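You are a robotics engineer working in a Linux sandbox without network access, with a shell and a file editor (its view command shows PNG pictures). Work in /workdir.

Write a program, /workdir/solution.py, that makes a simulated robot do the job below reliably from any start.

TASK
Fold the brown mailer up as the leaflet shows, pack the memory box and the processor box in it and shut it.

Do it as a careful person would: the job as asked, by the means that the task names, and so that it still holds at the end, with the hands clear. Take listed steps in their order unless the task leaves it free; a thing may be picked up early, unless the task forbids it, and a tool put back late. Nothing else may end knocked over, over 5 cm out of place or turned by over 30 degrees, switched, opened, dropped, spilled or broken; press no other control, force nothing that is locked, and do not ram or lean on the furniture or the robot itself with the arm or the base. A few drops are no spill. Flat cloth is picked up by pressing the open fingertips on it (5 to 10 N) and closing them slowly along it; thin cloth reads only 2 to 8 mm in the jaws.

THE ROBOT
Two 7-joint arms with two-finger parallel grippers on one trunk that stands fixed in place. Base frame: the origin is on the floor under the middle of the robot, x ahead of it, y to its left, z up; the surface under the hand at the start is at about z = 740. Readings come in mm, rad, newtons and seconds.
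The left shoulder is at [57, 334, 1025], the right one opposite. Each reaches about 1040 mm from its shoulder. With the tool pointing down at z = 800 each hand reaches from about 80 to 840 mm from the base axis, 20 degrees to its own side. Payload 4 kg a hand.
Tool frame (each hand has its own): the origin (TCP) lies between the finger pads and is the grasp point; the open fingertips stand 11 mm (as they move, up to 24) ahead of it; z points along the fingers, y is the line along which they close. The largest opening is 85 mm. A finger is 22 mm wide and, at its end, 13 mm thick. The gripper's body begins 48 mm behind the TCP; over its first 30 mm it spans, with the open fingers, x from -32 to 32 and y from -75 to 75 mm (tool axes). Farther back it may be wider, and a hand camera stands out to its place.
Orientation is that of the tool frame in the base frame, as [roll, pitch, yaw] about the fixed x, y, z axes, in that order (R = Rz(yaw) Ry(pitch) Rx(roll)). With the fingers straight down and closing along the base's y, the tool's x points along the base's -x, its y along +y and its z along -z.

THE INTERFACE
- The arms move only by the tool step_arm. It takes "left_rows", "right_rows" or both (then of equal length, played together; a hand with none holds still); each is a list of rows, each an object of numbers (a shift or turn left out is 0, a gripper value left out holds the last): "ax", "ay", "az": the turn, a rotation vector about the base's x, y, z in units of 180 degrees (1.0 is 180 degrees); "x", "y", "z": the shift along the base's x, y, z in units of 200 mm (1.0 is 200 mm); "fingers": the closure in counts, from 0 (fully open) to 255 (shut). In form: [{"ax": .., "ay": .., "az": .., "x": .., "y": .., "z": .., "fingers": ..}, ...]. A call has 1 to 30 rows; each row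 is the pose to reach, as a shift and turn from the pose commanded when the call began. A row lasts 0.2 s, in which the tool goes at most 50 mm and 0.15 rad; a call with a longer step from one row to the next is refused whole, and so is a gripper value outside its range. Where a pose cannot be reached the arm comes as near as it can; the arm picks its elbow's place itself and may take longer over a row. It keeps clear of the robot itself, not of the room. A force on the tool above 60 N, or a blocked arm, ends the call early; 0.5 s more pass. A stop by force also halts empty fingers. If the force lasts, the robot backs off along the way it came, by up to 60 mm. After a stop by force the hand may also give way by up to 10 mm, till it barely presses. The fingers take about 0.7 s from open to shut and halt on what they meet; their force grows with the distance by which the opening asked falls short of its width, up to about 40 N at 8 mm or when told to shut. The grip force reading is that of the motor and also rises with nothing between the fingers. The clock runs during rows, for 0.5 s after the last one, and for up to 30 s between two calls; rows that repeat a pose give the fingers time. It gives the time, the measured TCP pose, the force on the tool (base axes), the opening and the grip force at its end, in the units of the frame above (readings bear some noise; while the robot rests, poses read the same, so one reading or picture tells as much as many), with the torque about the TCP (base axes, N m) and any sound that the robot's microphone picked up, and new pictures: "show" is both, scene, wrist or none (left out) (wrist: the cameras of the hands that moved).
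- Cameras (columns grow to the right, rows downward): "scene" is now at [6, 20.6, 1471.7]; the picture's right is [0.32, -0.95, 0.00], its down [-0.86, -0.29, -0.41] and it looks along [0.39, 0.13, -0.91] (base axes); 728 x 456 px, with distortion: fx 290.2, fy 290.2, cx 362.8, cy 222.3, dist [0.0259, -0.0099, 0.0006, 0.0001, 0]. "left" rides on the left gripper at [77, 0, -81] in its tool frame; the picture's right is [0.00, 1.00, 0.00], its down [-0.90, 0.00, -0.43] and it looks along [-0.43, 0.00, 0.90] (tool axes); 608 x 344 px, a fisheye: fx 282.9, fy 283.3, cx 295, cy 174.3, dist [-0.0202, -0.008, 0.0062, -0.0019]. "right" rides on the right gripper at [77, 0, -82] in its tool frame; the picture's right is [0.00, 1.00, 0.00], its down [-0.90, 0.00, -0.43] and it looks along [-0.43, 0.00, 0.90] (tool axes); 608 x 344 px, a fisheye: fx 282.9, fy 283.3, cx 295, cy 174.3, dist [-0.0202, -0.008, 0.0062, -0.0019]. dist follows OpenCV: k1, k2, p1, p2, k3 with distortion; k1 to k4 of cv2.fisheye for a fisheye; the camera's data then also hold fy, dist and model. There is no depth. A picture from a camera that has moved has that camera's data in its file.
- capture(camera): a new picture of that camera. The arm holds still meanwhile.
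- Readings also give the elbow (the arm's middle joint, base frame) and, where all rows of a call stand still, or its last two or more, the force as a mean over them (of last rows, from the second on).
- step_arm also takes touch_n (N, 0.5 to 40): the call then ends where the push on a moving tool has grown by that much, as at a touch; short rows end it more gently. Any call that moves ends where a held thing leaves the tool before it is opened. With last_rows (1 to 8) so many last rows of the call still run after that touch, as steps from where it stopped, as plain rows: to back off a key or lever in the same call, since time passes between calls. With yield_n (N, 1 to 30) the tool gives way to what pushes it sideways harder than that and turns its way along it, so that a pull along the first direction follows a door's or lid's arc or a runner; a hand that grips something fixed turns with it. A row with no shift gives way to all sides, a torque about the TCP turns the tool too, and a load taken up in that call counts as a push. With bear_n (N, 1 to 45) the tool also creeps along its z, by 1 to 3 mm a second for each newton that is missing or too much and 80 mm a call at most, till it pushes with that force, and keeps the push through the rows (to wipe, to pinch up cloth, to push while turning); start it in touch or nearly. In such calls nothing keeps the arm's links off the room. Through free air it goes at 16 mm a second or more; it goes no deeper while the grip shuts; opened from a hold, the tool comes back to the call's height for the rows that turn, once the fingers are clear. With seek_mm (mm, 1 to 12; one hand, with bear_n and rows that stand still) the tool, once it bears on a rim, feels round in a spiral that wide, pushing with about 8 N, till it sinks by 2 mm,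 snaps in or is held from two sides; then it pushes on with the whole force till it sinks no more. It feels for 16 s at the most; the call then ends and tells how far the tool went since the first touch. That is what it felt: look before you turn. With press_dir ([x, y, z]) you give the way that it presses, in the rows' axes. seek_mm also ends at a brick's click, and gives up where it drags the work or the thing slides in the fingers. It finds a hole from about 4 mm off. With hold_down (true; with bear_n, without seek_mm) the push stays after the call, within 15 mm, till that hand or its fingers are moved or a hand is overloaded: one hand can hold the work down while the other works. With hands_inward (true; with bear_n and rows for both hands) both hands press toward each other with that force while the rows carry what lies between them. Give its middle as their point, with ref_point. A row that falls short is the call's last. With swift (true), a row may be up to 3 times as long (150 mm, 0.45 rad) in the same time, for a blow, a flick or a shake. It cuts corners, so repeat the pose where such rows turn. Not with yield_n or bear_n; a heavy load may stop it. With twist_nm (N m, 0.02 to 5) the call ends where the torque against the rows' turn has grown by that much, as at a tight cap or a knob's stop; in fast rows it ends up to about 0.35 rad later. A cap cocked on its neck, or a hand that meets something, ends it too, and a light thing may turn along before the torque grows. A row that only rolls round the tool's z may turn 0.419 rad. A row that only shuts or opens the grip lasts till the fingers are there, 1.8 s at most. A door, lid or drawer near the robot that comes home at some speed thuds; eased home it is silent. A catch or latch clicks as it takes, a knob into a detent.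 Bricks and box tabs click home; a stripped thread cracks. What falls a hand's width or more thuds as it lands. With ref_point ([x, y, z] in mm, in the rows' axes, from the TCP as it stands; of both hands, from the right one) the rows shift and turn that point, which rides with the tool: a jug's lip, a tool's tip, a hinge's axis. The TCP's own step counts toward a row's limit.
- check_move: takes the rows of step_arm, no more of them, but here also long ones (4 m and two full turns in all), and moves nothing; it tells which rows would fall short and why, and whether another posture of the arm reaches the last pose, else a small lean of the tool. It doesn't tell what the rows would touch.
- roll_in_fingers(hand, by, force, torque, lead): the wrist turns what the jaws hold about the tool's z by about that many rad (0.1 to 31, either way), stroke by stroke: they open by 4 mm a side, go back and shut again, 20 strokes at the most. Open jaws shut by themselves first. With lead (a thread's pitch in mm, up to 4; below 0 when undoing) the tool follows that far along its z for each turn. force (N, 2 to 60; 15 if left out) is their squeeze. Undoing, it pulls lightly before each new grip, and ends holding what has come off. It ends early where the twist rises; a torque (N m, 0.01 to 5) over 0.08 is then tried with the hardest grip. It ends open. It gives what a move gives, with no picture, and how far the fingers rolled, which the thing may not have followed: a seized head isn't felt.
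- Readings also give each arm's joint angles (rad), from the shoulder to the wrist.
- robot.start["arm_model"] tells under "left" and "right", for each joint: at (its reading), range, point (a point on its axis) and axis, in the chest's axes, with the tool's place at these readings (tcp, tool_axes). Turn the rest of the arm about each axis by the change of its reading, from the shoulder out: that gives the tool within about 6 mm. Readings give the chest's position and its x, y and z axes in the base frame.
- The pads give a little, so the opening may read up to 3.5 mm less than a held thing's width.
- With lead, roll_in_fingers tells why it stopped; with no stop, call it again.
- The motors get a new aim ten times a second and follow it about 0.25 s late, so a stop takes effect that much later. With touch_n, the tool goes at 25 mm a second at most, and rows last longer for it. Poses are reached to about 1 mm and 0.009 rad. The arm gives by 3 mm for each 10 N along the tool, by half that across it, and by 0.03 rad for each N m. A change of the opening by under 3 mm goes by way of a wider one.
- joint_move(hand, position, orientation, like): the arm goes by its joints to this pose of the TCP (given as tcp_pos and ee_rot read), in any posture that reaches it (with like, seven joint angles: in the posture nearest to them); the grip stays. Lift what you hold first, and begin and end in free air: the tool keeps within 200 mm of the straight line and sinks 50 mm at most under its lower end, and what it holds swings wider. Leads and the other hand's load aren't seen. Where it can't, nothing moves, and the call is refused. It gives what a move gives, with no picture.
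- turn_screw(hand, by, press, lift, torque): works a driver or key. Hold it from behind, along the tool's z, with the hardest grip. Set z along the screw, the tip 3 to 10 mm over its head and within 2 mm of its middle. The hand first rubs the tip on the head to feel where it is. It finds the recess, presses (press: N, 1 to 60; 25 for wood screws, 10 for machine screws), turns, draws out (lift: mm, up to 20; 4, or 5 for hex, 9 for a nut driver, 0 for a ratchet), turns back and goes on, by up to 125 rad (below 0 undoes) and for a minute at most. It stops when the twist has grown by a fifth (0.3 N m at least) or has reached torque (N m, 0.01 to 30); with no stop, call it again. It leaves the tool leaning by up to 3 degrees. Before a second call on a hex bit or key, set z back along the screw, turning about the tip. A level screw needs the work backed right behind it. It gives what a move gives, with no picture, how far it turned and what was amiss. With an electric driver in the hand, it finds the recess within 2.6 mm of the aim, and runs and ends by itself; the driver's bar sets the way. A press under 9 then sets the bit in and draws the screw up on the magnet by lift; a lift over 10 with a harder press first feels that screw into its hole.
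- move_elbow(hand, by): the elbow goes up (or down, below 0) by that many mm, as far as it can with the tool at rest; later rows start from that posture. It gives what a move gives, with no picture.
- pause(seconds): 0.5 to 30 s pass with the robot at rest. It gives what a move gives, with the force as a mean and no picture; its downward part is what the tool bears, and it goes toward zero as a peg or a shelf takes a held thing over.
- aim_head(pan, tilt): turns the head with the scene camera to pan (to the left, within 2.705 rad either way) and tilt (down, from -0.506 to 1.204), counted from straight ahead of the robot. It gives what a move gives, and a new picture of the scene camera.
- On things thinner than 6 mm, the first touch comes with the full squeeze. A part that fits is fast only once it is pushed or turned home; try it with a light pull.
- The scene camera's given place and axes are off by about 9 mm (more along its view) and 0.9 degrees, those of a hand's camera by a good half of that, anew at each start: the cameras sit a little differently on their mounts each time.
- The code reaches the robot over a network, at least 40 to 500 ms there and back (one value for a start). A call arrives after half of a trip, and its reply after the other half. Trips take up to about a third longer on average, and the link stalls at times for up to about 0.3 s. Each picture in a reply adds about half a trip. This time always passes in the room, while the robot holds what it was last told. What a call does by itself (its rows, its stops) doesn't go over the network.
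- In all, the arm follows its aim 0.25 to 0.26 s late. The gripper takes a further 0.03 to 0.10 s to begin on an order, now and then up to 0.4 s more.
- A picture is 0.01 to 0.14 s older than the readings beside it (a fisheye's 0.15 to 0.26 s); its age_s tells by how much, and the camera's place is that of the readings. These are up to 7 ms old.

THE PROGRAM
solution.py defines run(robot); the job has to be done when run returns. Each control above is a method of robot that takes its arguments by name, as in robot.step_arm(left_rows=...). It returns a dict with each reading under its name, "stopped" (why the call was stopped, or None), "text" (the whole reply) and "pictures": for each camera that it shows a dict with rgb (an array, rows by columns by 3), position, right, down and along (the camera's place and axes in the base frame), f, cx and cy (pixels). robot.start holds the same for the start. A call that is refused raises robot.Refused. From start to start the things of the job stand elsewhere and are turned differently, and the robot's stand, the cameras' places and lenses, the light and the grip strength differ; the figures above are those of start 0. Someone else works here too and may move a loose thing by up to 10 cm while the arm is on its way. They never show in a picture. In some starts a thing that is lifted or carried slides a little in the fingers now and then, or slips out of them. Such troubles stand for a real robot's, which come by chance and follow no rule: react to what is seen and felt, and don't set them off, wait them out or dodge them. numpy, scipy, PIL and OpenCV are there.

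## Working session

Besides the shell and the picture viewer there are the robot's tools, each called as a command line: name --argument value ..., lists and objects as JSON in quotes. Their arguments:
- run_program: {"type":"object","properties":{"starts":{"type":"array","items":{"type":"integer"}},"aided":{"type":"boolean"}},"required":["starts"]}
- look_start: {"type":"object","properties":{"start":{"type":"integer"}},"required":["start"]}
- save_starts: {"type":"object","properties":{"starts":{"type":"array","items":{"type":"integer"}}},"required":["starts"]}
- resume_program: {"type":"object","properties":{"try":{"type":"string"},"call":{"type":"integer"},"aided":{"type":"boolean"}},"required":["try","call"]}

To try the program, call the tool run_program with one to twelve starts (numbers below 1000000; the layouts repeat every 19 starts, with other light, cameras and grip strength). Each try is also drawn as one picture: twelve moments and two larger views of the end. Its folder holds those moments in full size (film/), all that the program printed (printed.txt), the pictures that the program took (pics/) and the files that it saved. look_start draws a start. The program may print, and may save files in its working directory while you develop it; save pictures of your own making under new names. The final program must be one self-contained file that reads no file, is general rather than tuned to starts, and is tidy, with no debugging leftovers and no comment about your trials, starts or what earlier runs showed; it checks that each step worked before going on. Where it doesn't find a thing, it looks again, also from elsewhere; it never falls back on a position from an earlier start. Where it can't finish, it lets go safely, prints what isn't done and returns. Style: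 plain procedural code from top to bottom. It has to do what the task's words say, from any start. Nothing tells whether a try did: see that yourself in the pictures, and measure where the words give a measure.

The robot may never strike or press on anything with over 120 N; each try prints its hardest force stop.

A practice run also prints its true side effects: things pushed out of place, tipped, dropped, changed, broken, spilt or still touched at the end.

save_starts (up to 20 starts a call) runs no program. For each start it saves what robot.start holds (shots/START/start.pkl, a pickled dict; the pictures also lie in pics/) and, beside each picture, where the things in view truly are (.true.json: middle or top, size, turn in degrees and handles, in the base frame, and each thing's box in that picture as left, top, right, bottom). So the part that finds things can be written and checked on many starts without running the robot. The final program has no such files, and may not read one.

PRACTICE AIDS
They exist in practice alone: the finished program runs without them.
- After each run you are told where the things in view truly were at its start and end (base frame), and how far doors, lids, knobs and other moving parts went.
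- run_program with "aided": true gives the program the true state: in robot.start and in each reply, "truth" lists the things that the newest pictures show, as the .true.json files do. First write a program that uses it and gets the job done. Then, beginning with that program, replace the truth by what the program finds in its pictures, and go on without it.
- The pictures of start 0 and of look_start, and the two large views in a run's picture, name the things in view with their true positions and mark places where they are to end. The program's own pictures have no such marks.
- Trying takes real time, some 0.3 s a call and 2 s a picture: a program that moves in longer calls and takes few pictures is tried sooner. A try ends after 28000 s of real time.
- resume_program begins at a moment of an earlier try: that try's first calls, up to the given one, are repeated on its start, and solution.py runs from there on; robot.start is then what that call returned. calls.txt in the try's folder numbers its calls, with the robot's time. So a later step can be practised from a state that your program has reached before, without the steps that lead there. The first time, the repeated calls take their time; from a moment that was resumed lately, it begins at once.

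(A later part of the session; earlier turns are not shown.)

run_program --starts '[19,20,21,25,27,28,30,32,34,36]' --aided true

```text
start 19: the program ran to its end; ended at 786 s after 385 calls; force stops 0; side effects: none; picture: runs/078_start19/film.png
truly, at the start (base frame, mm): brown mailer middle [383.0, -87.0, 741.0], turned -55.0 degrees; memory box middle [308.0, 270.0, 748.0], turned -96.0 degrees; brown mailer inside top [386.0, -84.0, 742.0], turned -55.0 degrees; processor box middle [418.0, 173.0, 748.0], turned 90.0 degrees; brown mailer right back ear middle [507.0, -128.0, 741.0], turned to 0.0 degrees (shut 90.0, open 0.0); brown mailer right lid wing middle [568.0, -75.0, 741.0], turned to 0.0 degrees (shut 90.0, open 0.0); brown mailer right outer wall middle [448.0, -180.0, 741.0], turned to -0.0 degrees (shut 90.0, open 0.0); brown mailer right wall top middle [466.0, -204.0, 741.0], turned to -0.0 degrees (shut 90.0, open 0.0); brown mailer right inner wall middle [483.0, -228.0, 741.0], turned to -0.0 degrees (shut 90.0, open 0.0); brown mailer back wall middle [447.0, -41.0, 741.0], turned to -0.0 degrees (shut 90.0, open 0.0); brown mailer lid middle [511.0, 4.0, 741.0], turned to -0.0 degrees (shut 90.0, open 0.0); brown mailer right front ear middle [380.0, -217.0, 741.0], turned to -0.0 degrees (shut 90.0, open 0.0); leaflet middle [770.0, -21.0, 873.0], turned -91.0 degrees; brown mailer tuck flap middle [571.0, 47.0, 741.0], turned to -0.0 degrees (shut 90.0, open 0.0); rubber stamp middle [635.0, 265.0, 779.0], turned -100.0 degrees; brown mailer front wall middle [318.0, -132.0, 741.0], turned to 0.0 degrees (shut 90.0, open 0.0)
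truly, at the end (base frame, mm): brown mailer left wall top middle [408.0, -56.0, 797.0], turned to 95.0 degrees (shut 90.0, open 0.0); brown mailer left outer wall middle [408.0, -54.0, 769.0], turned to 89.5 degrees (shut 90.0, open 0.0); brown mailer left inner wall middle [408.0, -59.0, 769.0], turned to 84.3 degrees (shut 90.0, open 0.0); brown mailer left lid wing middle [407.0, -64.0, 774.0], turned to 93.6 degrees (shut 90.0, open 0.0); brown mailer lid middle [409.0, -140.0, 795.0], turned to 91.0 degrees (shut 90.0, open 0.0); brown mailer back wall middle [460.0, -139.0, 769.0], turned to 91.4 degrees (shut 90.0, open 0.0); brown mailer front wall middle [358.0, -141.0, 769.0], turned to 88.9 degrees (shut 90.0, open 0.0); brown mailer right wall top middle [411.0, -224.0, 797.0], turned to 95.9 degrees (shut 90.0, open 0.0); brown mailer right outer wall middle [411.0, -226.0, 769.0], turned to 89.6 degrees (shut 90.0, open 0.0); brown mailer right inner wall middle [411.0, -221.0, 769.0], turned to 83.4 degrees (shut 90.0, open 0.0); rubber stamp middle [635.0, 265.0, 779.0], turned -100.0 degrees; leaflet middle [770.0, -21.0, 873.0], turned -91.0 degrees; key switch middle [395.0, 424.0, 756.0], turned -90.0 degrees; key switch middle [439.0, 424.0, 756.0], turned -90.0 degrees; key switch middle [351.0, 424.0, 756.0], turned -90.0 degrees; key switch middle [307.0, 424.0, 756.0], turned -90.0 degrees
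truly, parts that move: brown mailer right back ear turns from 90 (shut) to 0 (open) degrees: 0 at the start, -1.2 to 144.9 on the way, 90 at the end; brown mailer right lid wing turns from 90 (shut) to 0 (open) degrees: 0 at the start, 0 to 166.8 on the way, 92.5 at the end; brown mailer right outer wall turns from 90 (shut) to 0 (open) degrees: -0 at the start, -0.2 to 91.9 on the way, 89.6 at the end; brown mailer right wall top turns from 90 (shut) to 0 (open) degrees: -0 at the start, -0.3 to 97.3 on the way, 95.9 at the end; brown mailer right inner wall turns from 90 (shut) to 0 (open) degrees: -0 at the start, -0 to 129 on the way, 83.4 at the end; brown mailer back wall turns from 90 (shut) to 0 (open) degrees: -0 at the start, -0 to 146.8 on the way, 91.4 at the end; brown mailer lid turns from 90 (shut) to 0 (open) degrees: -0 at the start, -6.2 to 91 on the way, 91 at the end; brown mailer right front ear turns from 90 (shut) to 0 (open) degrees: -0 at the start, -27.6 to 149.1 on the way, 89.4 at the end
The mailer is folded, packed and shut.

start 20: the program ran to its end; ended at 832 s after 419 calls; force stops 0; side effects: none; picture: runs/078_start20/film.png
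truly, at the start (base frame, mm): brown mailer middle [359.0, -205.0, 741.0], turned -64.0 degrees; memory box middle [288.0, 150.0, 748.0], turned -11.0 degrees; brown mailer inside top [363.0, -203.0, 742.0], turned -64.0 degrees; processor box middle [358.0, 28.0, 748.0], turned -179.0 degrees; brown mailer right inner wall middle [436.0, -361.0, 741.0], turned to -0.0 degrees (shut 90.0, open 0.0); brown mailer right wall top middle [423.0, -335.0, 741.0], turned to -0.0 degrees (shut 90.0, open 0.0); rubber stamp middle [635.0, 115.0, 779.0], turned -100.0 degrees; brown mailer right back ear middle [475.0, -266.0, 741.0], turned to 0.0 degrees (shut 90.0, open 0.0); stapler arm middle [759.0, -445.0, 781.0], turned to -0.0 degrees (shut 0.0, open 9.0); brown mailer right outer wall middle [409.0, -308.0, 741.0], turned to -0.0 degrees (shut 90.0, open 0.0); stapler middle [760.0, -445.0, 756.0], turned 175.0 degrees; brown mailer right lid wing middle [544.0, -224.0, 741.0], turned to 0.0 degrees (shut 90.0, open 0.0); brown mailer left lid wing middle [458.0, -47.0, 741.0], turned to 0.0 degrees (shut 90.0, open 0.0); brown mailer right front ear middle [336.0, -334.0, 741.0], turned to -0.0 degrees (shut 90.0, open 0.0); leaflet middle [750.0, -193.0, 873.0], turned -90.0 degrees; brown mailer tuck flap middle [567.0, -104.0, 741.0], turned to -0.0 degrees (shut 90.0, open 0.0)
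truly, at the end (base frame, mm): brown mailer left wall top middle [406.0, -46.0, 797.0], turned to 94.9 degrees (shut 90.0, open 0.0); brown mailer left outer wall middle [406.0, -44.0, 769.0], turned to 89.5 degrees (shut 90.0, open 0.0); brown mailer left lid wing middle [405.0, -53.0, 774.0], turned to 90.9 degrees (shut 90.0, open 0.0); brown mailer left inner wall middle [406.0, -49.0, 769.0], turned to 84.3 degrees (shut 90.0, open 0.0); brown mailer lid middle [404.0, -130.0, 795.0], turned to 91.0 degrees (shut 90.0, open 0.0); brown mailer front wall middle [353.0, -129.0, 769.0], turned to 89.0 degrees (shut 90.0, open 0.0); brown mailer back wall middle [455.0, -131.0, 769.0], turned to 91.4 degrees (shut 90.0, open 0.0); key switch middle [395.0, 274.0, 756.0], turned -90.0 degrees; key switch middle [439.0, 274.0, 756.0], turned -90.0 degrees; key switch middle [351.0, 274.0, 756.0], turned -90.0 degrees; rubber stamp middle [635.0, 115.0, 779.0], turned -100.0 degrees; key switch middle [307.0, 274.0, 756.0], turned -90.0 degrees; switch holder middle [373.0, 295.0, 747.0], turned -90.0 degrees; brown mailer right wall top middle [403.0, -214.0, 797.0], turned to 95.5 degrees (shut 90.0, open 0.0); brown mailer right inner wall middle [403.0, -211.0, 769.0], turned to 83.8 degrees (shut 90.0, open 0.0); brown mailer right outer wall middle [403.0, -216.0, 769.0], turned to 89.5 degrees (shut 90.0, open 0.0)
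truly, parts that move: brown mailer right inner wall turns from 90 (shut) to 0 (open) degrees: -0 at the start, -0 to 127.4 on the way, 83.8 at the end; brown mailer right wall top turns from 90 (shut) to 0 (open) degrees: -0 at the start, -0.3 to 97.3 on the way, 95.5 at the end; brown mailer right back ear turns from 90 (shut) to 0 (open) degrees: 0 at the start, -1.2 to 144.1 on the way, 90 at the end; stapler arm turns from 0 (shut) to 9 (open) degrees: -0 at the start, -0 to -0 on the way, -0 at the end; brown mailer right outer wall turns from 90 (shut) to 0 (open) degrees: -0 at the start, -0.2 to 91.3 on the way, 89.5 at the end; brown mailer right lid wing turns from 90 (shut) to 0 (open) degrees: 0 at the start, 0 to 166.3 on the way, 91.4 at the end; brown mailer left lid wing turns from 90 (shut) to 0 (open) degrees: 0 at the start, -1.5 to 166.9 on the way, 90.9 at the end; brown mailer right front ear turns from 90 (shut) to 0 (open) degrees: -0 at the start, -26.5 to 147 on the way, 89.4 at the end
The mailer is folded, packed and shut.

start 21: the program ran to its end; ended at 860 s after 406 calls; force stops 0; side effects: none; picture: runs/078_start21/film.png
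truly, at the start (base frame, mm): brown mailer middle [535.0, -241.0, 741.0], turned -107.0 degrees; memory box middle [460.0, 62.0, 748.0], turned -97.0 degrees; brown mailer inside top [539.0, -242.0, 742.0], turned -107.0 degrees; processor box middle [625.0, -34.0, 750.0], turned -143.0 degrees; brown mailer right inner wall middle [483.0, -407.0, 741.0], turned to -0.0 degrees (shut 90.0, open 0.0); brown mailer right wall top middle [492.0, -379.0, 741.0], turned to -0.0 degrees (shut 90.0, open 0.0); brown mailer right outer wall middle [501.0, -350.0, 741.0], turned to -0.0 degrees (shut 90.0, open 0.0); brown mailer right back ear middle [577.0, -365.0, 741.0], turned to 0.0 degrees (shut 90.0, open 0.0); brown mailer right front ear middle [430.0, -319.0, 741.0], turned to -0.0 degrees (shut 90.0, open 0.0); brown mailer right lid wing middle [657.0, -382.0, 741.0], turned to 0.0 degrees (shut 90.0, open 0.0); key switch middle [545.0, 224.0, 756.0], turned -90.0 degrees; key switch middle [501.0, 224.0, 756.0], turned -90.0 degrees; key switch middle [589.0, 224.0, 756.0], turned -90.0 degrees; brown mailer back wall middle [610.0, -265.0, 741.0], turned to 0.0 degrees (shut 90.0, open 0.0); key switch middle [457.0, 224.0, 756.0], turned -90.0 degrees; switch holder middle [523.0, 245.0, 747.0], turned -90.0 degrees
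truly, at the end (base frame, mm): brown mailer left wall top middle [470.0, -55.0, 797.0], turned to 94.8 degrees (shut 90.0, open 0.0); brown mailer left outer wall middle [470.0, -52.0, 769.0], turned to 89.5 degrees (shut 90.0, open 0.0); brown mailer left inner wall middle [469.0, -57.0, 769.0], turned to 84.4 degrees (shut 90.0, open 0.0); brown mailer left lid wing middle [469.0, -61.0, 774.0], turned to 91.2 degrees (shut 90.0, open 0.0); key switch middle [501.0, 224.0, 756.0], turned -90.0 degrees; brown mailer lid middle [465.0, -138.0, 795.0], turned to 91.0 degrees (shut 90.0, open 0.0); key switch middle [457.0, 224.0, 756.0], turned -90.0 degrees; key switch middle [545.0, 224.0, 756.0], turned -90.0 degrees; brown mailer back wall middle [515.0, -141.0, 769.0], turned to 91.4 degrees (shut 90.0, open 0.0); brown mailer tuck flap middle [415.0, -135.0, 768.0], turned to 88.5 degrees (shut 90.0, open 0.0); brown mailer front wall middle [412.0, -135.0, 769.0], turned to 86.6 degrees (shut 90.0, open 0.0); switch holder middle [523.0, 245.0, 747.0], turned -90.0 degrees; key switch middle [501.0, 266.0, 756.0], turned -90.0 degrees; key switch middle [457.0, 266.0, 756.0], turned -90.0 degrees; key switch middle [545.0, 266.0, 756.0], turned -90.0 degrees; brown mailer right wall top middle [460.0, -222.0, 797.0], turned to 95.9 degrees (shut 90.0, open 0.0)
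truly, parts that move: brown mailer right inner wall turns from 90 (shut) to 0 (open) degrees: -0 at the start, -0 to 127.7 on the way, 83.3 at the end; brown mailer right wall top turns from 90 (shut) to 0 (open) degrees: -0 at the start, -0.2 to 97.4 on the way, 95.9 at the end; brown mailer right outer wall turns from 90 (shut) to 0 (open) degrees: -0 at the start, -0.2 to 90.6 on the way, 89.5 at the end; brown mailer right back ear turns from 90 (shut) to 0 (open) degrees: 0 at the start, -6.6 to 143.2 on the way, 90 at the end; brown mailer right front ear turns from 90 (shut) to 0 (open) degrees: -0 at the start, -23.6 to 148 on the way, 89.4 at the end; brown mailer right lid wing turns from 90 (shut) to 0 (open) degrees: 0 at the start, 0 to 167.5 on the way, 92.8 at the end; brown mailer back wall turns from 90 (shut) to 0 (open) degrees: 0 at the start, 0 to 148.5 on the way, 91.4 at the end; brown mailer lid turns from 90 (shut) to 0 (open) degrees: -0 at the start, -10.6 to 91 on the way, 91 at the end
The mailer is folded, packed and shut.

start 25: the program ran to its end; ended at 758 s after 400 calls; force stops 0; side effects: none; picture: runs/078_start25/film.png
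truly, at the start (base frame, mm): brown mailer middle [384.0, -249.0, 741.0], turned -125.0 degrees; memory box middle [255.0, 42.0, 748.0], turned 73.0 degrees; brown mailer inside top [387.0, -252.0, 742.0], turned -125.0 degrees; processor box middle [402.0, 45.0, 748.0], turned 69.0 degrees; brown mailer right lid wing middle [458.0, -420.0, 741.0], turned to 0.0 degrees (shut 90.0, open 0.0); brown mailer right back ear middle [387.0, -380.0, 741.0], turned to 0.0 degrees (shut 90.0, open 0.0); brown mailer lid middle [513.0, -339.0, 741.0], turned to -0.0 degrees (shut 90.0, open 0.0); brown mailer back wall middle [449.0, -294.0, 741.0], turned to 0.0 degrees (shut 90.0, open 0.0); brown mailer right outer wall middle [319.0, -343.0, 741.0], turned to 0.0 degrees (shut 90.0, open 0.0); brown mailer right wall top middle [302.0, -368.0, 741.0], turned to -0.0 degrees (shut 90.0, open 0.0); brown mailer right inner wall middle [285.0, -392.0, 741.0], turned to -0.0 degrees (shut 90.0, open 0.0); brown mailer tuck flap middle [574.0, -381.0, 741.0], turned to -0.0 degrees (shut 90.0, open 0.0); rubber stamp middle [635.0, 115.0, 779.0], turned -100.0 degrees; leaflet middle [719.0, -184.0, 873.0], turned -89.0 degrees; brown mailer left inner wall middle [483.0, -106.0, 741.0], turned to -0.0 degrees (shut 90.0, open 0.0); brown mailer right front ear middle [260.0, -292.0, 741.0], turned to -0.0 degrees (shut 90.0, open 0.0)
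truly, at the end (base frame, mm): brown mailer middle [395.0, -136.0, 741.0], turned -93.0 degrees; brown mailer left wall top middle [399.0, -52.0, 797.0], turned to 94.9 degrees (shut 90.0, open 0.0); brown mailer left outer wall middle [399.0, -50.0, 769.0], turned to 89.5 degrees (shut 90.0, open 0.0); brown mailer left inner wall middle [398.0, -55.0, 769.0], turned to 84.3 degrees (shut 90.0, open 0.0); brown mailer left lid wing middle [398.0, -59.0, 774.0], turned to 92.9 degrees (shut 90.0, open 0.0); brown mailer lid middle [395.0, -136.0, 795.0], turned to 91.0 degrees (shut 90.0, open 0.0); brown mailer back wall middle [445.0, -138.0, 769.0], turned to 91.4 degrees (shut 90.0, open 0.0); brown mailer tuck flap middle [345.0, -134.0, 768.0], turned to 88.5 degrees (shut 90.0, open 0.0); brown mailer front wall middle [342.0, -133.0, 769.0], turned to 85.2 degrees (shut 90.0, open 0.0); key switch middle [395.0, 274.0, 756.0], turned -90.0 degrees; key switch middle [439.0, 274.0, 756.0], turned -90.0 degrees; key switch middle [351.0, 274.0, 756.0], turned -90.0 degrees; rubber stamp middle [635.0, 115.0, 779.0], turned -100.0 degrees; key switch middle [307.0, 274.0, 756.0], turned -90.0 degrees; switch holder middle [373.0, 295.0, 747.0], turned -90.0 degrees; brown mailer right wall top middle [391.0, -220.0, 797.0], turned to 95.9 degrees (shut 90.0, open 0.0)
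truly, parts that move: brown mailer right lid wing turns from 90 (shut) to 0 (open) degrees: 0 at the start, 0 to 169.2 on the way, 92.6 at the end; brown mailer right back ear turns from 90 (shut) to 0 (open) degrees: 0 at the start, -5.5 to 147.7 on the way, 90.8 at the end; brown mailer lid turns from 90 (shut) to 0 (open) degrees: -0 at the start, -16.1 to 91 on the way, 91 at the end; brown mailer back wall turns from 90 (shut) to 0 (open) degrees: 0 at the start, 0 to 148.1 on the way, 91.4 at the end; brown mailer right outer wall turns from 90 (shut) to 0 (open) degrees: 0 at the start, -0.2 to 90.6 on the way, 89.6 at the end; brown mailer right wall top turns from 90 (shut) to 0 (open) degrees: -0 at the start, -0.3 to 97.2 on the way, 95.9 at the end; brown mailer right inner wall turns from 90 (shut) to 0 (open) degrees: -0 at the start, -0 to 128.2 on the way, 83.3 at the end; brown mailer tuck flap turns from 90 (shut) to 0 (open) degrees: -0 at the start, -75 to 111.6 on the way, 88.5 at the end
The mailer is folded, packed and shut.

start 27: the program ran to its end; ended at 936 s after 413 calls; force stops 0; side effects: none; picture: runs/078_start27/film.png
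truly, at the start (base frame, mm): brown mailer middle [446.0, -121.0, 741.0], turned -99.0 degrees; memory box middle [403.0, 151.0, 748.0], turned -76.0 degrees; brown mailer inside top [450.0, -121.0, 742.0], turned -99.0 degrees; processor box middle [508.0, 126.0, 748.0], turned -171.0 degrees; brown mailer right back ear middle [506.0, -237.0, 741.0], turned to 0.0 degrees (shut 90.0, open 0.0); brown mailer back wall middle [524.0, -133.0, 741.0], turned to -0.0 degrees (shut 90.0, open 0.0); brown mailer right outer wall middle [428.0, -233.0, 741.0], turned to -0.0 degrees (shut 90.0, open 0.0); brown mailer right lid wing middle [587.0, -243.0, 741.0], turned to 0.0 degrees (shut 90.0, open 0.0); brown mailer lid middle [601.0, -145.0, 741.0], turned to -0.0 degrees (shut 90.0, open 0.0); brown mailer right wall top middle [423.0, -263.0, 741.0], turned to -0.0 degrees (shut 90.0, open 0.0); brown mailer right inner wall middle [419.0, -292.0, 741.0], turned to -0.0 degrees (shut 90.0, open 0.0); key switch middle [489.0, 324.0, 756.0], turned -90.0 degrees; brown mailer right front ear middle [353.0, -212.0, 741.0], turned to -0.0 degrees (shut 90.0, open 0.0); key switch middle [445.0, 324.0, 756.0], turned -90.0 degrees; brown mailer front wall middle [369.0, -108.0, 741.0], turned to 0.0 degrees (shut 90.0, open 0.0); brown mailer left back ear middle [539.0, -29.0, 741.0], turned to 0.0 degrees (shut 90.0, open 0.0)
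truly, at the end (base frame, mm): brown mailer middle [399.0, -136.0, 741.0], turned -95.0 degrees; brown mailer left wall top middle [406.0, -52.0, 797.0], turned to 94.8 degrees (shut 90.0, open 0.0); brown mailer left outer wall middle [407.0, -50.0, 769.0], turned to 89.5 degrees (shut 90.0, open 0.0); brown mailer left inner wall middle [406.0, -55.0, 769.0], turned to 84.4 degrees (shut 90.0, open 0.0); brown mailer left lid wing middle [405.0, -60.0, 774.0], turned to 93.9 degrees (shut 90.0, open 0.0); brown mailer lid middle [399.0, -136.0, 795.0], turned to 91.0 degrees (shut 90.0, open 0.0); brown mailer back wall middle [449.0, -140.0, 769.0], turned to 91.4 degrees (shut 90.0, open 0.0); brown mailer front wall middle [347.0, -131.0, 769.0], turned to 88.0 degrees (shut 90.0, open 0.0); brown mailer right wall top middle [391.0, -219.0, 797.0], turned to 95.8 degrees (shut 90.0, open 0.0); brown mailer right outer wall middle [391.0, -221.0, 769.0], turned to 89.6 degrees (shut 90.0, open 0.0); brown mailer right inner wall middle [391.0, -216.0, 769.0], turned to 83.4 degrees (shut 90.0, open 0.0); key switch middle [401.0, 324.0, 756.0], turned -90.0 degrees; key switch middle [445.0, 324.0, 756.0], turned -90.0 degrees; key switch middle [357.0, 324.0, 756.0], turned -90.0 degrees; key switch middle [489.0, 324.0, 756.0], turned -90.0 degrees; rubber stamp middle [685.0, 165.0, 779.0], turned -100.0 degrees
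truly, parts that move: brown mailer right back ear turns from 90 (shut) to 0 (open) degrees: 0 at the start, -1.2 to 146 on the way, 90 at the end; brown mailer back wall turns from 90 (shut) to 0 (open) degrees: -0 at the start, -0 to 147.5 on the way, 91.4 at the end; brown mailer right outer wall turns from 90 (shut) to 0 (open) degrees: -0 at the start, -0.2 to 91.1 on the way, 89.6 at the end; brown mailer right lid wing turns from 90 (shut) to 0 (open) degrees: 0 at the start, 0 to 168 on the way, 94.4 at the end; brown mailer lid turns from 90 (shut) to 0 (open) degrees: -0 at the start, -15 to 91 on the way, 91 at the end; brown mailer right wall top turns from 90 (shut) to 0 (open) degrees: -0 at the start, -0.2 to 97.3 on the way, 95.8 at the end; brown mailer right inner wall turns from 90 (shut) to 0 (open) degrees: -0 at the start, -0 to 127.6 on the way, 83.4 at the end; brown mailer right front ear turns from 90 (shut) to 0 (open) degrees: -0 at the start, -27.5 to 148.8 on the way, 89.4 at the end
The mailer is folded, packed and shut.

start 28: the program ran to its end; ended at 796 s after 427 calls; force stops 0; side effects: none; picture: runs/078_start28/film.png
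truly, at the start (base frame, mm): brown mailer middle [337.0, -268.0, 741.0], turned -103.0 degrees; memory box middle [503.0, 16.0, 748.0], turned 3.0 degrees; brown mailer inside top [341.0, -269.0, 742.0], turned -103.0 degrees; processor box middle [515.0, -78.0, 748.0], turned -76.0 degrees; brown mailer right lid wing middle [468.0, -400.0, 741.0], turned to 0.0 degrees (shut 90.0, open 0.0); brown mailer right back ear middle [388.0, -388.0, 741.0], turned to 0.0 degrees (shut 90.0, open 0.0); brown mailer lid middle [489.0, -304.0, 741.0], turned to -0.0 degrees (shut 90.0, open 0.0); brown mailer tuck flap middle [562.0, -321.0, 741.0], turned to -0.0 degrees (shut 90.0, open 0.0); brown mailer left inner wall middle [377.0, -98.0, 741.0], turned to -0.0 degrees (shut 90.0, open 0.0); brown mailer back wall middle [414.0, -286.0, 741.0], turned to -0.0 degrees (shut 90.0, open 0.0); brown mailer left wall top middle [370.0, -127.0, 741.0], turned to -0.0 degrees (shut 90.0, open 0.0); brown mailer right outer wall middle [311.0, -379.0, 741.0], turned to -0.0 degrees (shut 90.0, open 0.0); brown mailer right wall top middle [304.0, -408.0, 741.0], turned to -0.0 degrees (shut 90.0, open 0.0); brown mailer left outer wall middle [363.0, -157.0, 741.0], turned to -0.0 degrees (shut 90.0, open 0.0); brown mailer right inner wall middle [297.0, -437.0, 741.0], turned to -0.0 degrees (shut 90.0, open 0.0); brown mailer left front ear middle [286.0, -147.0, 741.0], turned to -0.0 degrees (shut 90.0, open 0.0)
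truly, at the end (base frame, mm): brown mailer left wall top middle [409.0, -51.0, 797.0], turned to 94.9 degrees (shut 90.0, open 0.0); brown mailer left outer wall middle [409.0, -49.0, 769.0], turned to 89.5 degrees (shut 90.0, open 0.0); brown mailer left inner wall middle [409.0, -54.0, 769.0], turned to 84.4 degrees (shut 90.0, open 0.0); brown mailer left lid wing middle [408.0, -58.0, 774.0], turned to 92.4 degrees (shut 90.0, open 0.0); key switch middle [395.0, 224.0, 756.0], turned -90.0 degrees; key switch middle [439.0, 224.0, 756.0], turned -90.0 degrees; brown mailer lid middle [404.0, -135.0, 795.0], turned to 91.0 degrees (shut 90.0, open 0.0); key switch middle [351.0, 224.0, 756.0], turned -90.0 degrees; brown mailer back wall middle [454.0, -138.0, 769.0], turned to 91.4 degrees (shut 90.0, open 0.0); brown mailer tuck flap middle [354.0, -132.0, 768.0], turned to 88.5 degrees (shut 90.0, open 0.0); brown mailer front wall middle [351.0, -131.0, 769.0], turned to 86.4 degrees (shut 90.0, open 0.0); switch holder middle [373.0, 245.0, 747.0], turned -90.0 degrees; key switch middle [307.0, 224.0, 756.0], turned -90.0 degrees; key switch middle [395.0, 266.0, 756.0], turned -90.0 degrees; key switch middle [439.0, 266.0, 756.0], turned -90.0 degrees; rubber stamp middle [635.0, 65.0, 779.0], turned -100.0 degrees
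truly, parts that move: brown mailer right lid wing turns from 90 (shut) to 0 (open) degrees: 0 at the start, 0 to 169 on the way, 91.8 at the end; brown mailer right back ear turns from 90 (shut) to 0 (open) degrees: 0 at the start, -6.2 to 147.5 on the way, 90.5 at the end; brown mailer lid turns from 90 (shut) to 0 (open) degrees: -0 at the start, -12.9 to 91 on the way, 91 at the end; brown mailer tuck flap turns from 90 (shut) to 0 (open) degrees: -0 at the start, -76.9 to 110.1 on the way, 88.5 at the end; brown mailer left inner wall turns from 90 (shut) to 0 (open) degrees: -0 at the start, -0 to 130.6 on the way, 84.4 at the end; brown mailer back wall turns from 90 (shut) to 0 (open) degrees: -0 at the start, -0 to 148.5 on the way, 91.4 at the end; brown mailer left wall top turns from 90 (shut) to 0 (open) degrees: -0 at the start, -0.2 to 97 on the way, 94.9 at the end; brown mailer right outer wall turns from 90 (shut) to 0 (open) degrees: -0 at the start, -0.2 to 90.6 on the way, 89.6 at the end
The mailer is folded, packed and shut.

start 30: the program ran to its end; ended at 813 s after 420 calls; force stops 0; side effects: none; picture: runs/078_start30/film.png
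truly, at the start (base frame, mm): brown mailer middle [285.0, -116.0, 741.0], turned -95.0 degrees; memory box middle [345.0, 102.0, 750.0], turned -9.0 degrees; brown mailer inside top [289.0, -116.0, 742.0], turned -95.0 degrees; processor box middle [459.0, 1.0, 750.0], turned -113.0 degrees; brown mailer right lid wing middle [433.0, -229.0, 741.0], turned to 0.0 degrees (shut 90.0, open 0.0); brown mailer tuck flap middle [515.0, -138.0, 741.0], turned to -0.0 degrees (shut 90.0, open 0.0); brown mailer lid middle [441.0, -131.0, 741.0], turned to -0.0 degrees (shut 90.0, open 0.0); brown mailer right back ear middle [351.0, -228.0, 741.0], turned to 0.0 degrees (shut 90.0, open 0.0); leaflet middle [738.0, -177.0, 873.0], turned -91.0 degrees; brown mailer back wall middle [363.0, -123.0, 741.0], turned to 0.0 degrees (shut 90.0, open 0.0); key switch middle [439.0, 274.0, 756.0], turned -90.0 degrees; key switch middle [395.0, 274.0, 756.0], turned -90.0 degrees; brown mailer right outer wall middle [274.0, -229.0, 741.0], turned to -0.0 degrees (shut 90.0, open 0.0); key switch middle [351.0, 274.0, 756.0], turned -90.0 degrees; brown mailer right wall top middle [271.0, -259.0, 741.0], turned to -0.0 degrees (shut 90.0, open 0.0); brown mailer right inner wall middle [268.0, -289.0, 741.0], turned to -0.0 degrees (shut 90.0, open 0.0)
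truly, at the end (base frame, mm): brown mailer left wall top middle [406.0, -56.0, 797.0], turned to 94.8 degrees (shut 90.0, open 0.0); brown mailer left outer wall middle [406.0, -54.0, 769.0], turned to 89.5 degrees (shut 90.0, open 0.0); brown mailer left lid wing middle [405.0, -63.0, 774.0], turned to 90.9 degrees (shut 90.0, open 0.0); brown mailer left inner wall middle [406.0, -59.0, 769.0], turned to 84.4 degrees (shut 90.0, open 0.0); brown mailer lid middle [405.0, -140.0, 795.0], turned to 91.0 degrees (shut 90.0, open 0.0); brown mailer tuck flap middle [356.0, -139.0, 768.0], turned to 88.5 degrees (shut 90.0, open 0.0); brown mailer back wall middle [456.0, -140.0, 769.0], turned to 91.4 degrees (shut 90.0, open 0.0); brown mailer front wall middle [352.0, -139.0, 769.0], turned to 85.0 degrees (shut 90.0, open 0.0); key switch middle [395.0, 274.0, 756.0], turned -90.0 degrees; key switch middle [439.0, 274.0, 756.0], turned -90.0 degrees; key switch middle [351.0, 274.0, 756.0], turned -90.0 degrees; rubber stamp middle [635.0, 115.0, 779.0], turned -100.0 degrees; key switch middle [307.0, 274.0, 756.0], turned -90.0 degrees; brown mailer right wall top middle [404.0, -224.0, 797.0], turned to 95.8 degrees (shut 90.0, open 0.0); switch holder middle [373.0, 295.0, 747.0], turned -90.0 degrees; brown mailer right outer wall middle [404.0, -226.0, 769.0], turned to 89.6 degrees (shut 90.0, open 0.0)
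truly, parts that move: brown mailer right lid wing turns from 90 (shut) to 0 (open) degrees: 0 at the start, 0 to 169 on the way, 93.3 at the end; brown mailer tuck flap turns from 90 (shut) to 0 (open) degrees: -0 at the start, -78.6 to 110.6 on the way, 88.5 at the end; brown mailer lid turns from 90 (shut) to 0 (open) degrees: -0 at the start, -13.8 to 91 on the way, 91 at the end; brown mailer right back ear turns from 90 (shut) to 0 (open) degrees: 0 at the start, -3.4 to 148.4 on the way, 90.4 at the end; brown mailer back wall turns from 90 (shut) to 0 (open) degrees: 0 at the start, 0 to 148 on the way, 91.4 at the end; brown mailer right outer wall turns from 90 (shut) to 0 (open) degrees: -0 at the start, -0.2 to 90.6 on the way, 89.6 at the end; brown mailer right wall top turns from 90 (shut) to 0 (open) degrees: -0 at the start, -0.2 to 97.2 on the way, 95.8 at the end; brown mailer right inner wall turns from 90 (shut) to 0 (open) degrees: -0 at the start, -0 to 128.6 on the way, 83.4 at the end
The mailer is folded, packed and shut.

start 32: the program ran to its end; ended at 973 s after 408 calls; force stops 0; side effects: none; picture: runs/078_start32/film.png
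truly, at the start (base frame, mm): brown mailer middle [407.0, -89.0, 741.0], turned -58.0 degrees; memory box middle [374.0, 217.0, 748.0], turned -75.0 degrees; brown mailer inside top [410.0, -87.0, 742.0], turned -58.0 degrees; processor box middle [492.0, 137.0, 750.0], turned 166.0 degrees; rubber stamp middle [635.0, 265.0, 779.0], turned -100.0 degrees; brown mailer right inner wall middle [499.0, -236.0, 741.0], turned to -0.0 degrees (shut 90.0, open 0.0); brown mailer right wall top middle [484.0, -211.0, 741.0], turned to -0.0 degrees (shut 90.0, open 0.0); key switch middle [439.0, 424.0, 756.0], turned -90.0 degrees; brown mailer right outer wall middle [467.0, -185.0, 741.0], turned to -0.0 degrees (shut 90.0, open 0.0); brown mailer left lid wing middle [488.0, 78.0, 741.0], turned to -0.0 degrees (shut 90.0, open 0.0); key switch middle [395.0, 424.0, 756.0], turned -90.0 degrees; brown mailer right back ear middle [528.0, -137.0, 741.0], turned to 0.0 degrees (shut 90.0, open 0.0); brown mailer right front ear middle [398.0, -220.0, 741.0], turned to -0.0 degrees (shut 90.0, open 0.0); key switch middle [351.0, 424.0, 756.0], turned -90.0 degrees; key switch middle [439.0, 466.0, 756.0], turned -90.0 degrees; key switch middle [395.0, 466.0, 756.0], turned -90.0 degrees
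truly, at the end (base frame, mm): brown mailer middle [418.0, -205.0, 741.0], turned -92.0 degrees; memory box middle [374.0, 217.0, 748.0], turned -75.0 degrees; brown mailer inside top [422.0, -205.0, 742.0], turned -92.0 degrees; processor box middle [504.0, 195.0, 748.0], turned 166.0 degrees; brown mailer right lid wing middle [461.0, -305.0, 848.0], turned to 0.1 degrees (shut 90.0, open 0.0); brown mailer right wall top middle [415.0, -289.0, 797.0], turned to 95.4 degrees (shut 90.0, open 0.0); brown mailer right outer wall middle [415.0, -291.0, 769.0], turned to 89.5 degrees (shut 90.0, open 0.0); brown mailer right inner wall middle [415.0, -286.0, 769.0], turned to 83.8 degrees (shut 90.0, open 0.0); brown mailer right front ear middle [387.0, -288.0, 767.0], turned to 89.5 degrees (shut 90.0, open 0.0); brown mailer right back ear middle [444.0, -290.0, 767.0], turned to 89.5 degrees (shut 90.0, open 0.0); brown mailer tuck flap middle [466.0, -207.0, 920.0], turned to -20.4 degrees (shut 90.0, open 0.0); brown mailer lid middle [464.0, -207.0, 847.0], turned to 4.6 degrees (shut 90.0, open 0.0); brown mailer left lid wing middle [466.0, -108.0, 848.0], turned to -0.6 degrees (shut 90.0, open 0.0); brown mailer left wall top middle [421.0, -86.0, 788.0], turned to 50.1 degrees (shut 90.0, open 0.0); brown mailer front wall middle [367.0, -204.0, 769.0], turned to 90.7 degrees (shut 90.0, open 0.0); brown mailer left inner wall middle [420.0, -110.0, 803.0], turned to 48.3 degrees (shut 90.0, open 0.0)
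truly, parts that move: brown mailer right inner wall turns from 90 (shut) to 0 (open) degrees: -0 at the start, -0 to 127.4 on the way, 83.8 at the end; brown mailer right wall top turns from 90 (shut) to 0 (open) degrees: -0 at the start, -0.2 to 97.7 on the way, 95.4 at the end; brown mailer right outer wall turns from 90 (shut) to 0 (open) degrees: -0 at the start, -0.2 to 91.2 on the way, 89.5 at the end; brown mailer left lid wing turns from 90 (shut) to 0 (open) degrees: -0 at the start, -1.4 to 0.2 on the way, -0.6 at the end; brown mailer right back ear turns from 90 (shut) to 0 (open) degrees: 0 at the start, -6.9 to 146 on the way, 89.5 at the end; brown mailer right front ear turns from 90 (shut) to 0 (open) degrees: -0 at the start, -25.7 to 146.9 on the way, 89.5 at the end; brown mailer back wall turns from 90 (shut) to 0 (open) degrees: -0 at the start, -0 to 148.7 on the way, 90.6 at the end; brown mailer front wall turns from 90 (shut) to 0 (open) degrees: -0 at the start, -0 to 151.7 on the way, 90.7 at the end
Stopped: the mailer does not look as it should. Not done: the side walls, packing the memory box, packing the processor box, the wings and the flap, shutting the lid.

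start 34: the program ran to its end; ended at 727 s after 388 calls; force stops 0; side effects: none; picture: runs/078_start34/film.png
truly, at the start (base frame, mm): brown mailer middle [457.0, -1.0, 741.0], turned -124.0 degrees; memory box middle [620.0, 89.0, 750.0], turned -144.0 degrees; brown mailer inside top [461.0, -3.0, 742.0], turned -124.0 degrees; processor box middle [463.0, 165.0, 750.0], turned -9.0 degrees; brown mailer right lid wing middle [532.0, -171.0, 741.0], turned to 0.0 degrees (shut 90.0, open 0.0); brown mailer right back ear middle [462.0, -132.0, 741.0], turned to 0.0 degrees (shut 90.0, open 0.0); brown mailer lid middle [587.0, -89.0, 741.0], turned to 0.0 degrees (shut 90.0, open 0.0); brown mailer back wall middle [523.0, -45.0, 741.0], turned to -0.0 degrees (shut 90.0, open 0.0); brown mailer tuck flap middle [649.0, -131.0, 741.0], turned to -0.0 degrees (shut 90.0, open 0.0); brown mailer right outer wall middle [393.0, -95.0, 741.0], turned to -0.0 degrees (shut 90.0, open 0.0); brown mailer right wall top middle [376.0, -120.0, 741.0], turned to -0.0 degrees (shut 90.0, open 0.0); brown mailer right inner wall middle [359.0, -144.0, 741.0], turned to -0.0 degrees (shut 90.0, open 0.0); key switch middle [495.0, 374.0, 756.0], turned -90.0 degrees; key switch middle [451.0, 374.0, 756.0], turned -90.0 degrees; key switch middle [539.0, 374.0, 756.0], turned -90.0 degrees; brown mailer left lid wing middle [643.0, -9.0, 741.0], turned to 0.0 degrees (shut 90.0, open 0.0)
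truly, at the end (base frame, mm): brown mailer left wall top middle [436.0, -46.0, 797.0], turned to 94.9 degrees (shut 90.0, open 0.0); brown mailer left outer wall middle [436.0, -44.0, 769.0], turned to 89.5 degrees (shut 90.0, open 0.0); brown mailer left lid wing middle [435.0, -52.0, 774.0], turned to 89.3 degrees (shut 90.0, open 0.0); brown mailer left inner wall middle [436.0, -49.0, 769.0], turned to 84.4 degrees (shut 90.0, open 0.0); brown mailer lid middle [433.0, -130.0, 795.0], turned to 91.0 degrees (shut 90.0, open 0.0); brown mailer front wall middle [382.0, -129.0, 769.0], turned to 88.1 degrees (shut 90.0, open 0.0); brown mailer back wall middle [484.0, -131.0, 769.0], turned to 91.4 degrees (shut 90.0, open 0.0); brown mailer right wall top middle [431.0, -214.0, 797.0], turned to 96.2 degrees (shut 90.0, open 0.0); brown mailer right outer wall middle [431.0, -216.0, 769.0], turned to 89.6 degrees (shut 90.0, open 0.0); brown mailer right inner wall middle [431.0, -211.0, 769.0], turned to 83.0 degrees (shut 90.0, open 0.0); key switch middle [451.0, 374.0, 756.0], turned -90.0 degrees; key switch middle [407.0, 374.0, 756.0], turned -90.0 degrees; key switch middle [495.0, 374.0, 756.0], turned -90.0 degrees; key switch middle [539.0, 374.0, 756.0], turned -90.0 degrees; rubber stamp middle [735.0, 215.0, 779.0], turned -100.0 degrees; switch holder middle [473.0, 395.0, 747.0], turned -90.0 degrees
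truly, parts that move: brown mailer right lid wing turns from 90 (shut) to 0 (open) degrees: 0 at the start, 0 to 165.8 on the way, 90.7 at the end; brown mailer right back ear turns from 90 (shut) to 0 (open) degrees: 0 at the start, -5.5 to 145.6 on the way, 90 at the end; brown mailer lid turns from 90 (shut) to 0 (open) degrees: 0 at the start, -13.1 to 91 on the way, 91 at the end; brown mailer back wall turns from 90 (shut) to 0 (open) degrees: -0 at the start, -0.1 to 148.2 on the way, 91.4 at the end; brown mailer tuck flap turns from 90 (shut) to 0 (open) degrees: -0 at the start, -77.9 to 111.3 on the way, 88.5 at the end; brown mailer right outer wall turns from 90 (shut) to 0 (open) degrees: -0 at the start, -0.2 to 90.6 on the way, 89.6 at the end; brown mailer right wall top turns from 90 (shut) to 0 (open) degrees: -0 at the start, -0 to 97.2 on the way, 96.2 at the end; brown mailer right inner wall turns from 90 (shut) to 0 (open) degrees: -0 at the start, -0 to 128.4 on the way, 83 at the end
The mailer is folded, packed and shut.

start 36: the program ran to its end; ended at 788 s after 430 calls; force stops 0; side effects: none; picture: runs/078_start36/film.png
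truly, at the start (base frame, mm): brown mailer middle [462.0, -250.0, 741.0], turned -20.0 degrees; memory box middle [344.0, 38.0, 748.0], turned -71.0 degrees; brown mailer inside top [463.0, -246.0, 742.0], turned -20.0 degrees; processor box middle [556.0, 68.0, 748.0], turned 128.0 degrees; brown mailer right front ear middle [535.0, -358.0, 741.0], turned to -0.0 degrees (shut 90.0, open 0.0); brown mailer right outer wall middle [569.0, -288.0, 741.0], turned to -0.0 degrees (shut 90.0, open 0.0); brown mailer right wall top middle [598.0, -298.0, 741.0], turned to -0.0 degrees (shut 90.0, open 0.0); brown mailer right inner wall middle [626.0, -308.0, 741.0], turned to -0.0 degrees (shut 90.0, open 0.0); brown mailer front wall middle [436.0, -324.0, 741.0], turned to 0.0 degrees (shut 90.0, open 0.0); brown mailer right back ear middle [588.0, -213.0, 741.0], turned to 0.0 degrees (shut 90.0, open 0.0); brown mailer back wall middle [489.0, -175.0, 741.0], turned to -0.0 degrees (shut 90.0, open 0.0); brown mailer left front ear middle [337.0, -287.0, 741.0], turned to -0.0 degrees (shut 90.0, open 0.0); brown mailer tuck flap middle [540.0, -32.0, 741.0], turned to -0.0 degrees (shut 90.0, open 0.0); brown mailer left outer wall middle [355.0, -211.0, 741.0], turned to -0.0 degrees (shut 90.0, open 0.0); brown mailer right lid wing middle [608.0, -134.0, 741.0], turned to 0.0 degrees (shut 90.0, open 0.0); leaflet middle [787.0, -175.0, 873.0], turned -90.0 degrees
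truly, at the end (base frame, mm): brown mailer middle [417.0, -143.0, 741.0], turned -92.0 degrees; brown mailer left wall top middle [420.0, -60.0, 797.0], turned to 94.8 degrees (shut 90.0, open 0.0); brown mailer left outer wall middle [420.0, -57.0, 769.0], turned to 89.5 degrees (shut 90.0, open 0.0); brown mailer left inner wall middle [419.0, -62.0, 769.0], turned to 84.4 degrees (shut 90.0, open 0.0); brown mailer left lid wing middle [419.0, -67.0, 774.0], turned to 92.3 degrees (shut 90.0, open 0.0); brown mailer lid middle [417.0, -143.0, 795.0], turned to 91.0 degrees (shut 90.0, open 0.0); brown mailer back wall middle [467.0, -145.0, 769.0], turned to 91.4 degrees (shut 90.0, open 0.0); brown mailer tuck flap middle [368.0, -142.0, 768.0], turned to 88.5 degrees (shut 90.0, open 0.0); brown mailer front wall middle [364.0, -142.0, 769.0], turned to 85.0 degrees (shut 90.0, open 0.0); key switch middle [401.0, 274.0, 756.0], turned -90.0 degrees; key switch middle [445.0, 274.0, 756.0], turned -90.0 degrees; key switch middle [357.0, 274.0, 756.0], turned -90.0 degrees; key switch middle [489.0, 274.0, 756.0], turned -90.0 degrees; brown mailer right wall top middle [414.0, -227.0, 797.0], turned to 95.8 degrees (shut 90.0, open 0.0); switch holder middle [423.0, 295.0, 747.0], turned -90.0 degrees; brown mailer right outer wall middle [414.0, -229.0, 769.0], turned to 89.6 degrees (shut 90.0, open 0.0)
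truly, parts that move: brown mailer right front ear turns from 90 (shut) to 0 (open) degrees: -0 at the start, -27.5 to 147.1 on the way, 89.4 at the end; brown mailer right outer wall turns from 90 (shut) to 0 (open) degrees: -0 at the start, -0.2 to 90.5 on the way, 89.6 at the end; brown mailer right wall top turns from 90 (shut) to 0 (open) degrees: -0 at the start, -0.4 to 97.4 on the way, 95.8 at the end; brown mailer right inner wall turns from 90 (shut) to 0 (open) degrees: -0 at the start, -0.1 to 127.4 on the way, 83.4 at the end; brown mailer front wall turns from 90 (shut) to 0 (open) degrees: 0 at the start, 0 to 153.2 on the way, 85 at the end; brown mailer right back ear turns from 90 (shut) to 0 (open) degrees: 0 at the start, -5.4 to 143.6 on the way, 90.1 at the end; brown mailer back wall turns from 90 (shut) to 0 (open) degrees: -0 at the start, -0.1 to 148.2 on the way, 91.4 at the end; brown mailer left front ear turns from 90 (shut) to 0 (open) degrees: -0 at the start, -27.5 to 148 on the way, 89.4 at the end
The mailer is folded, packed and shut.
```

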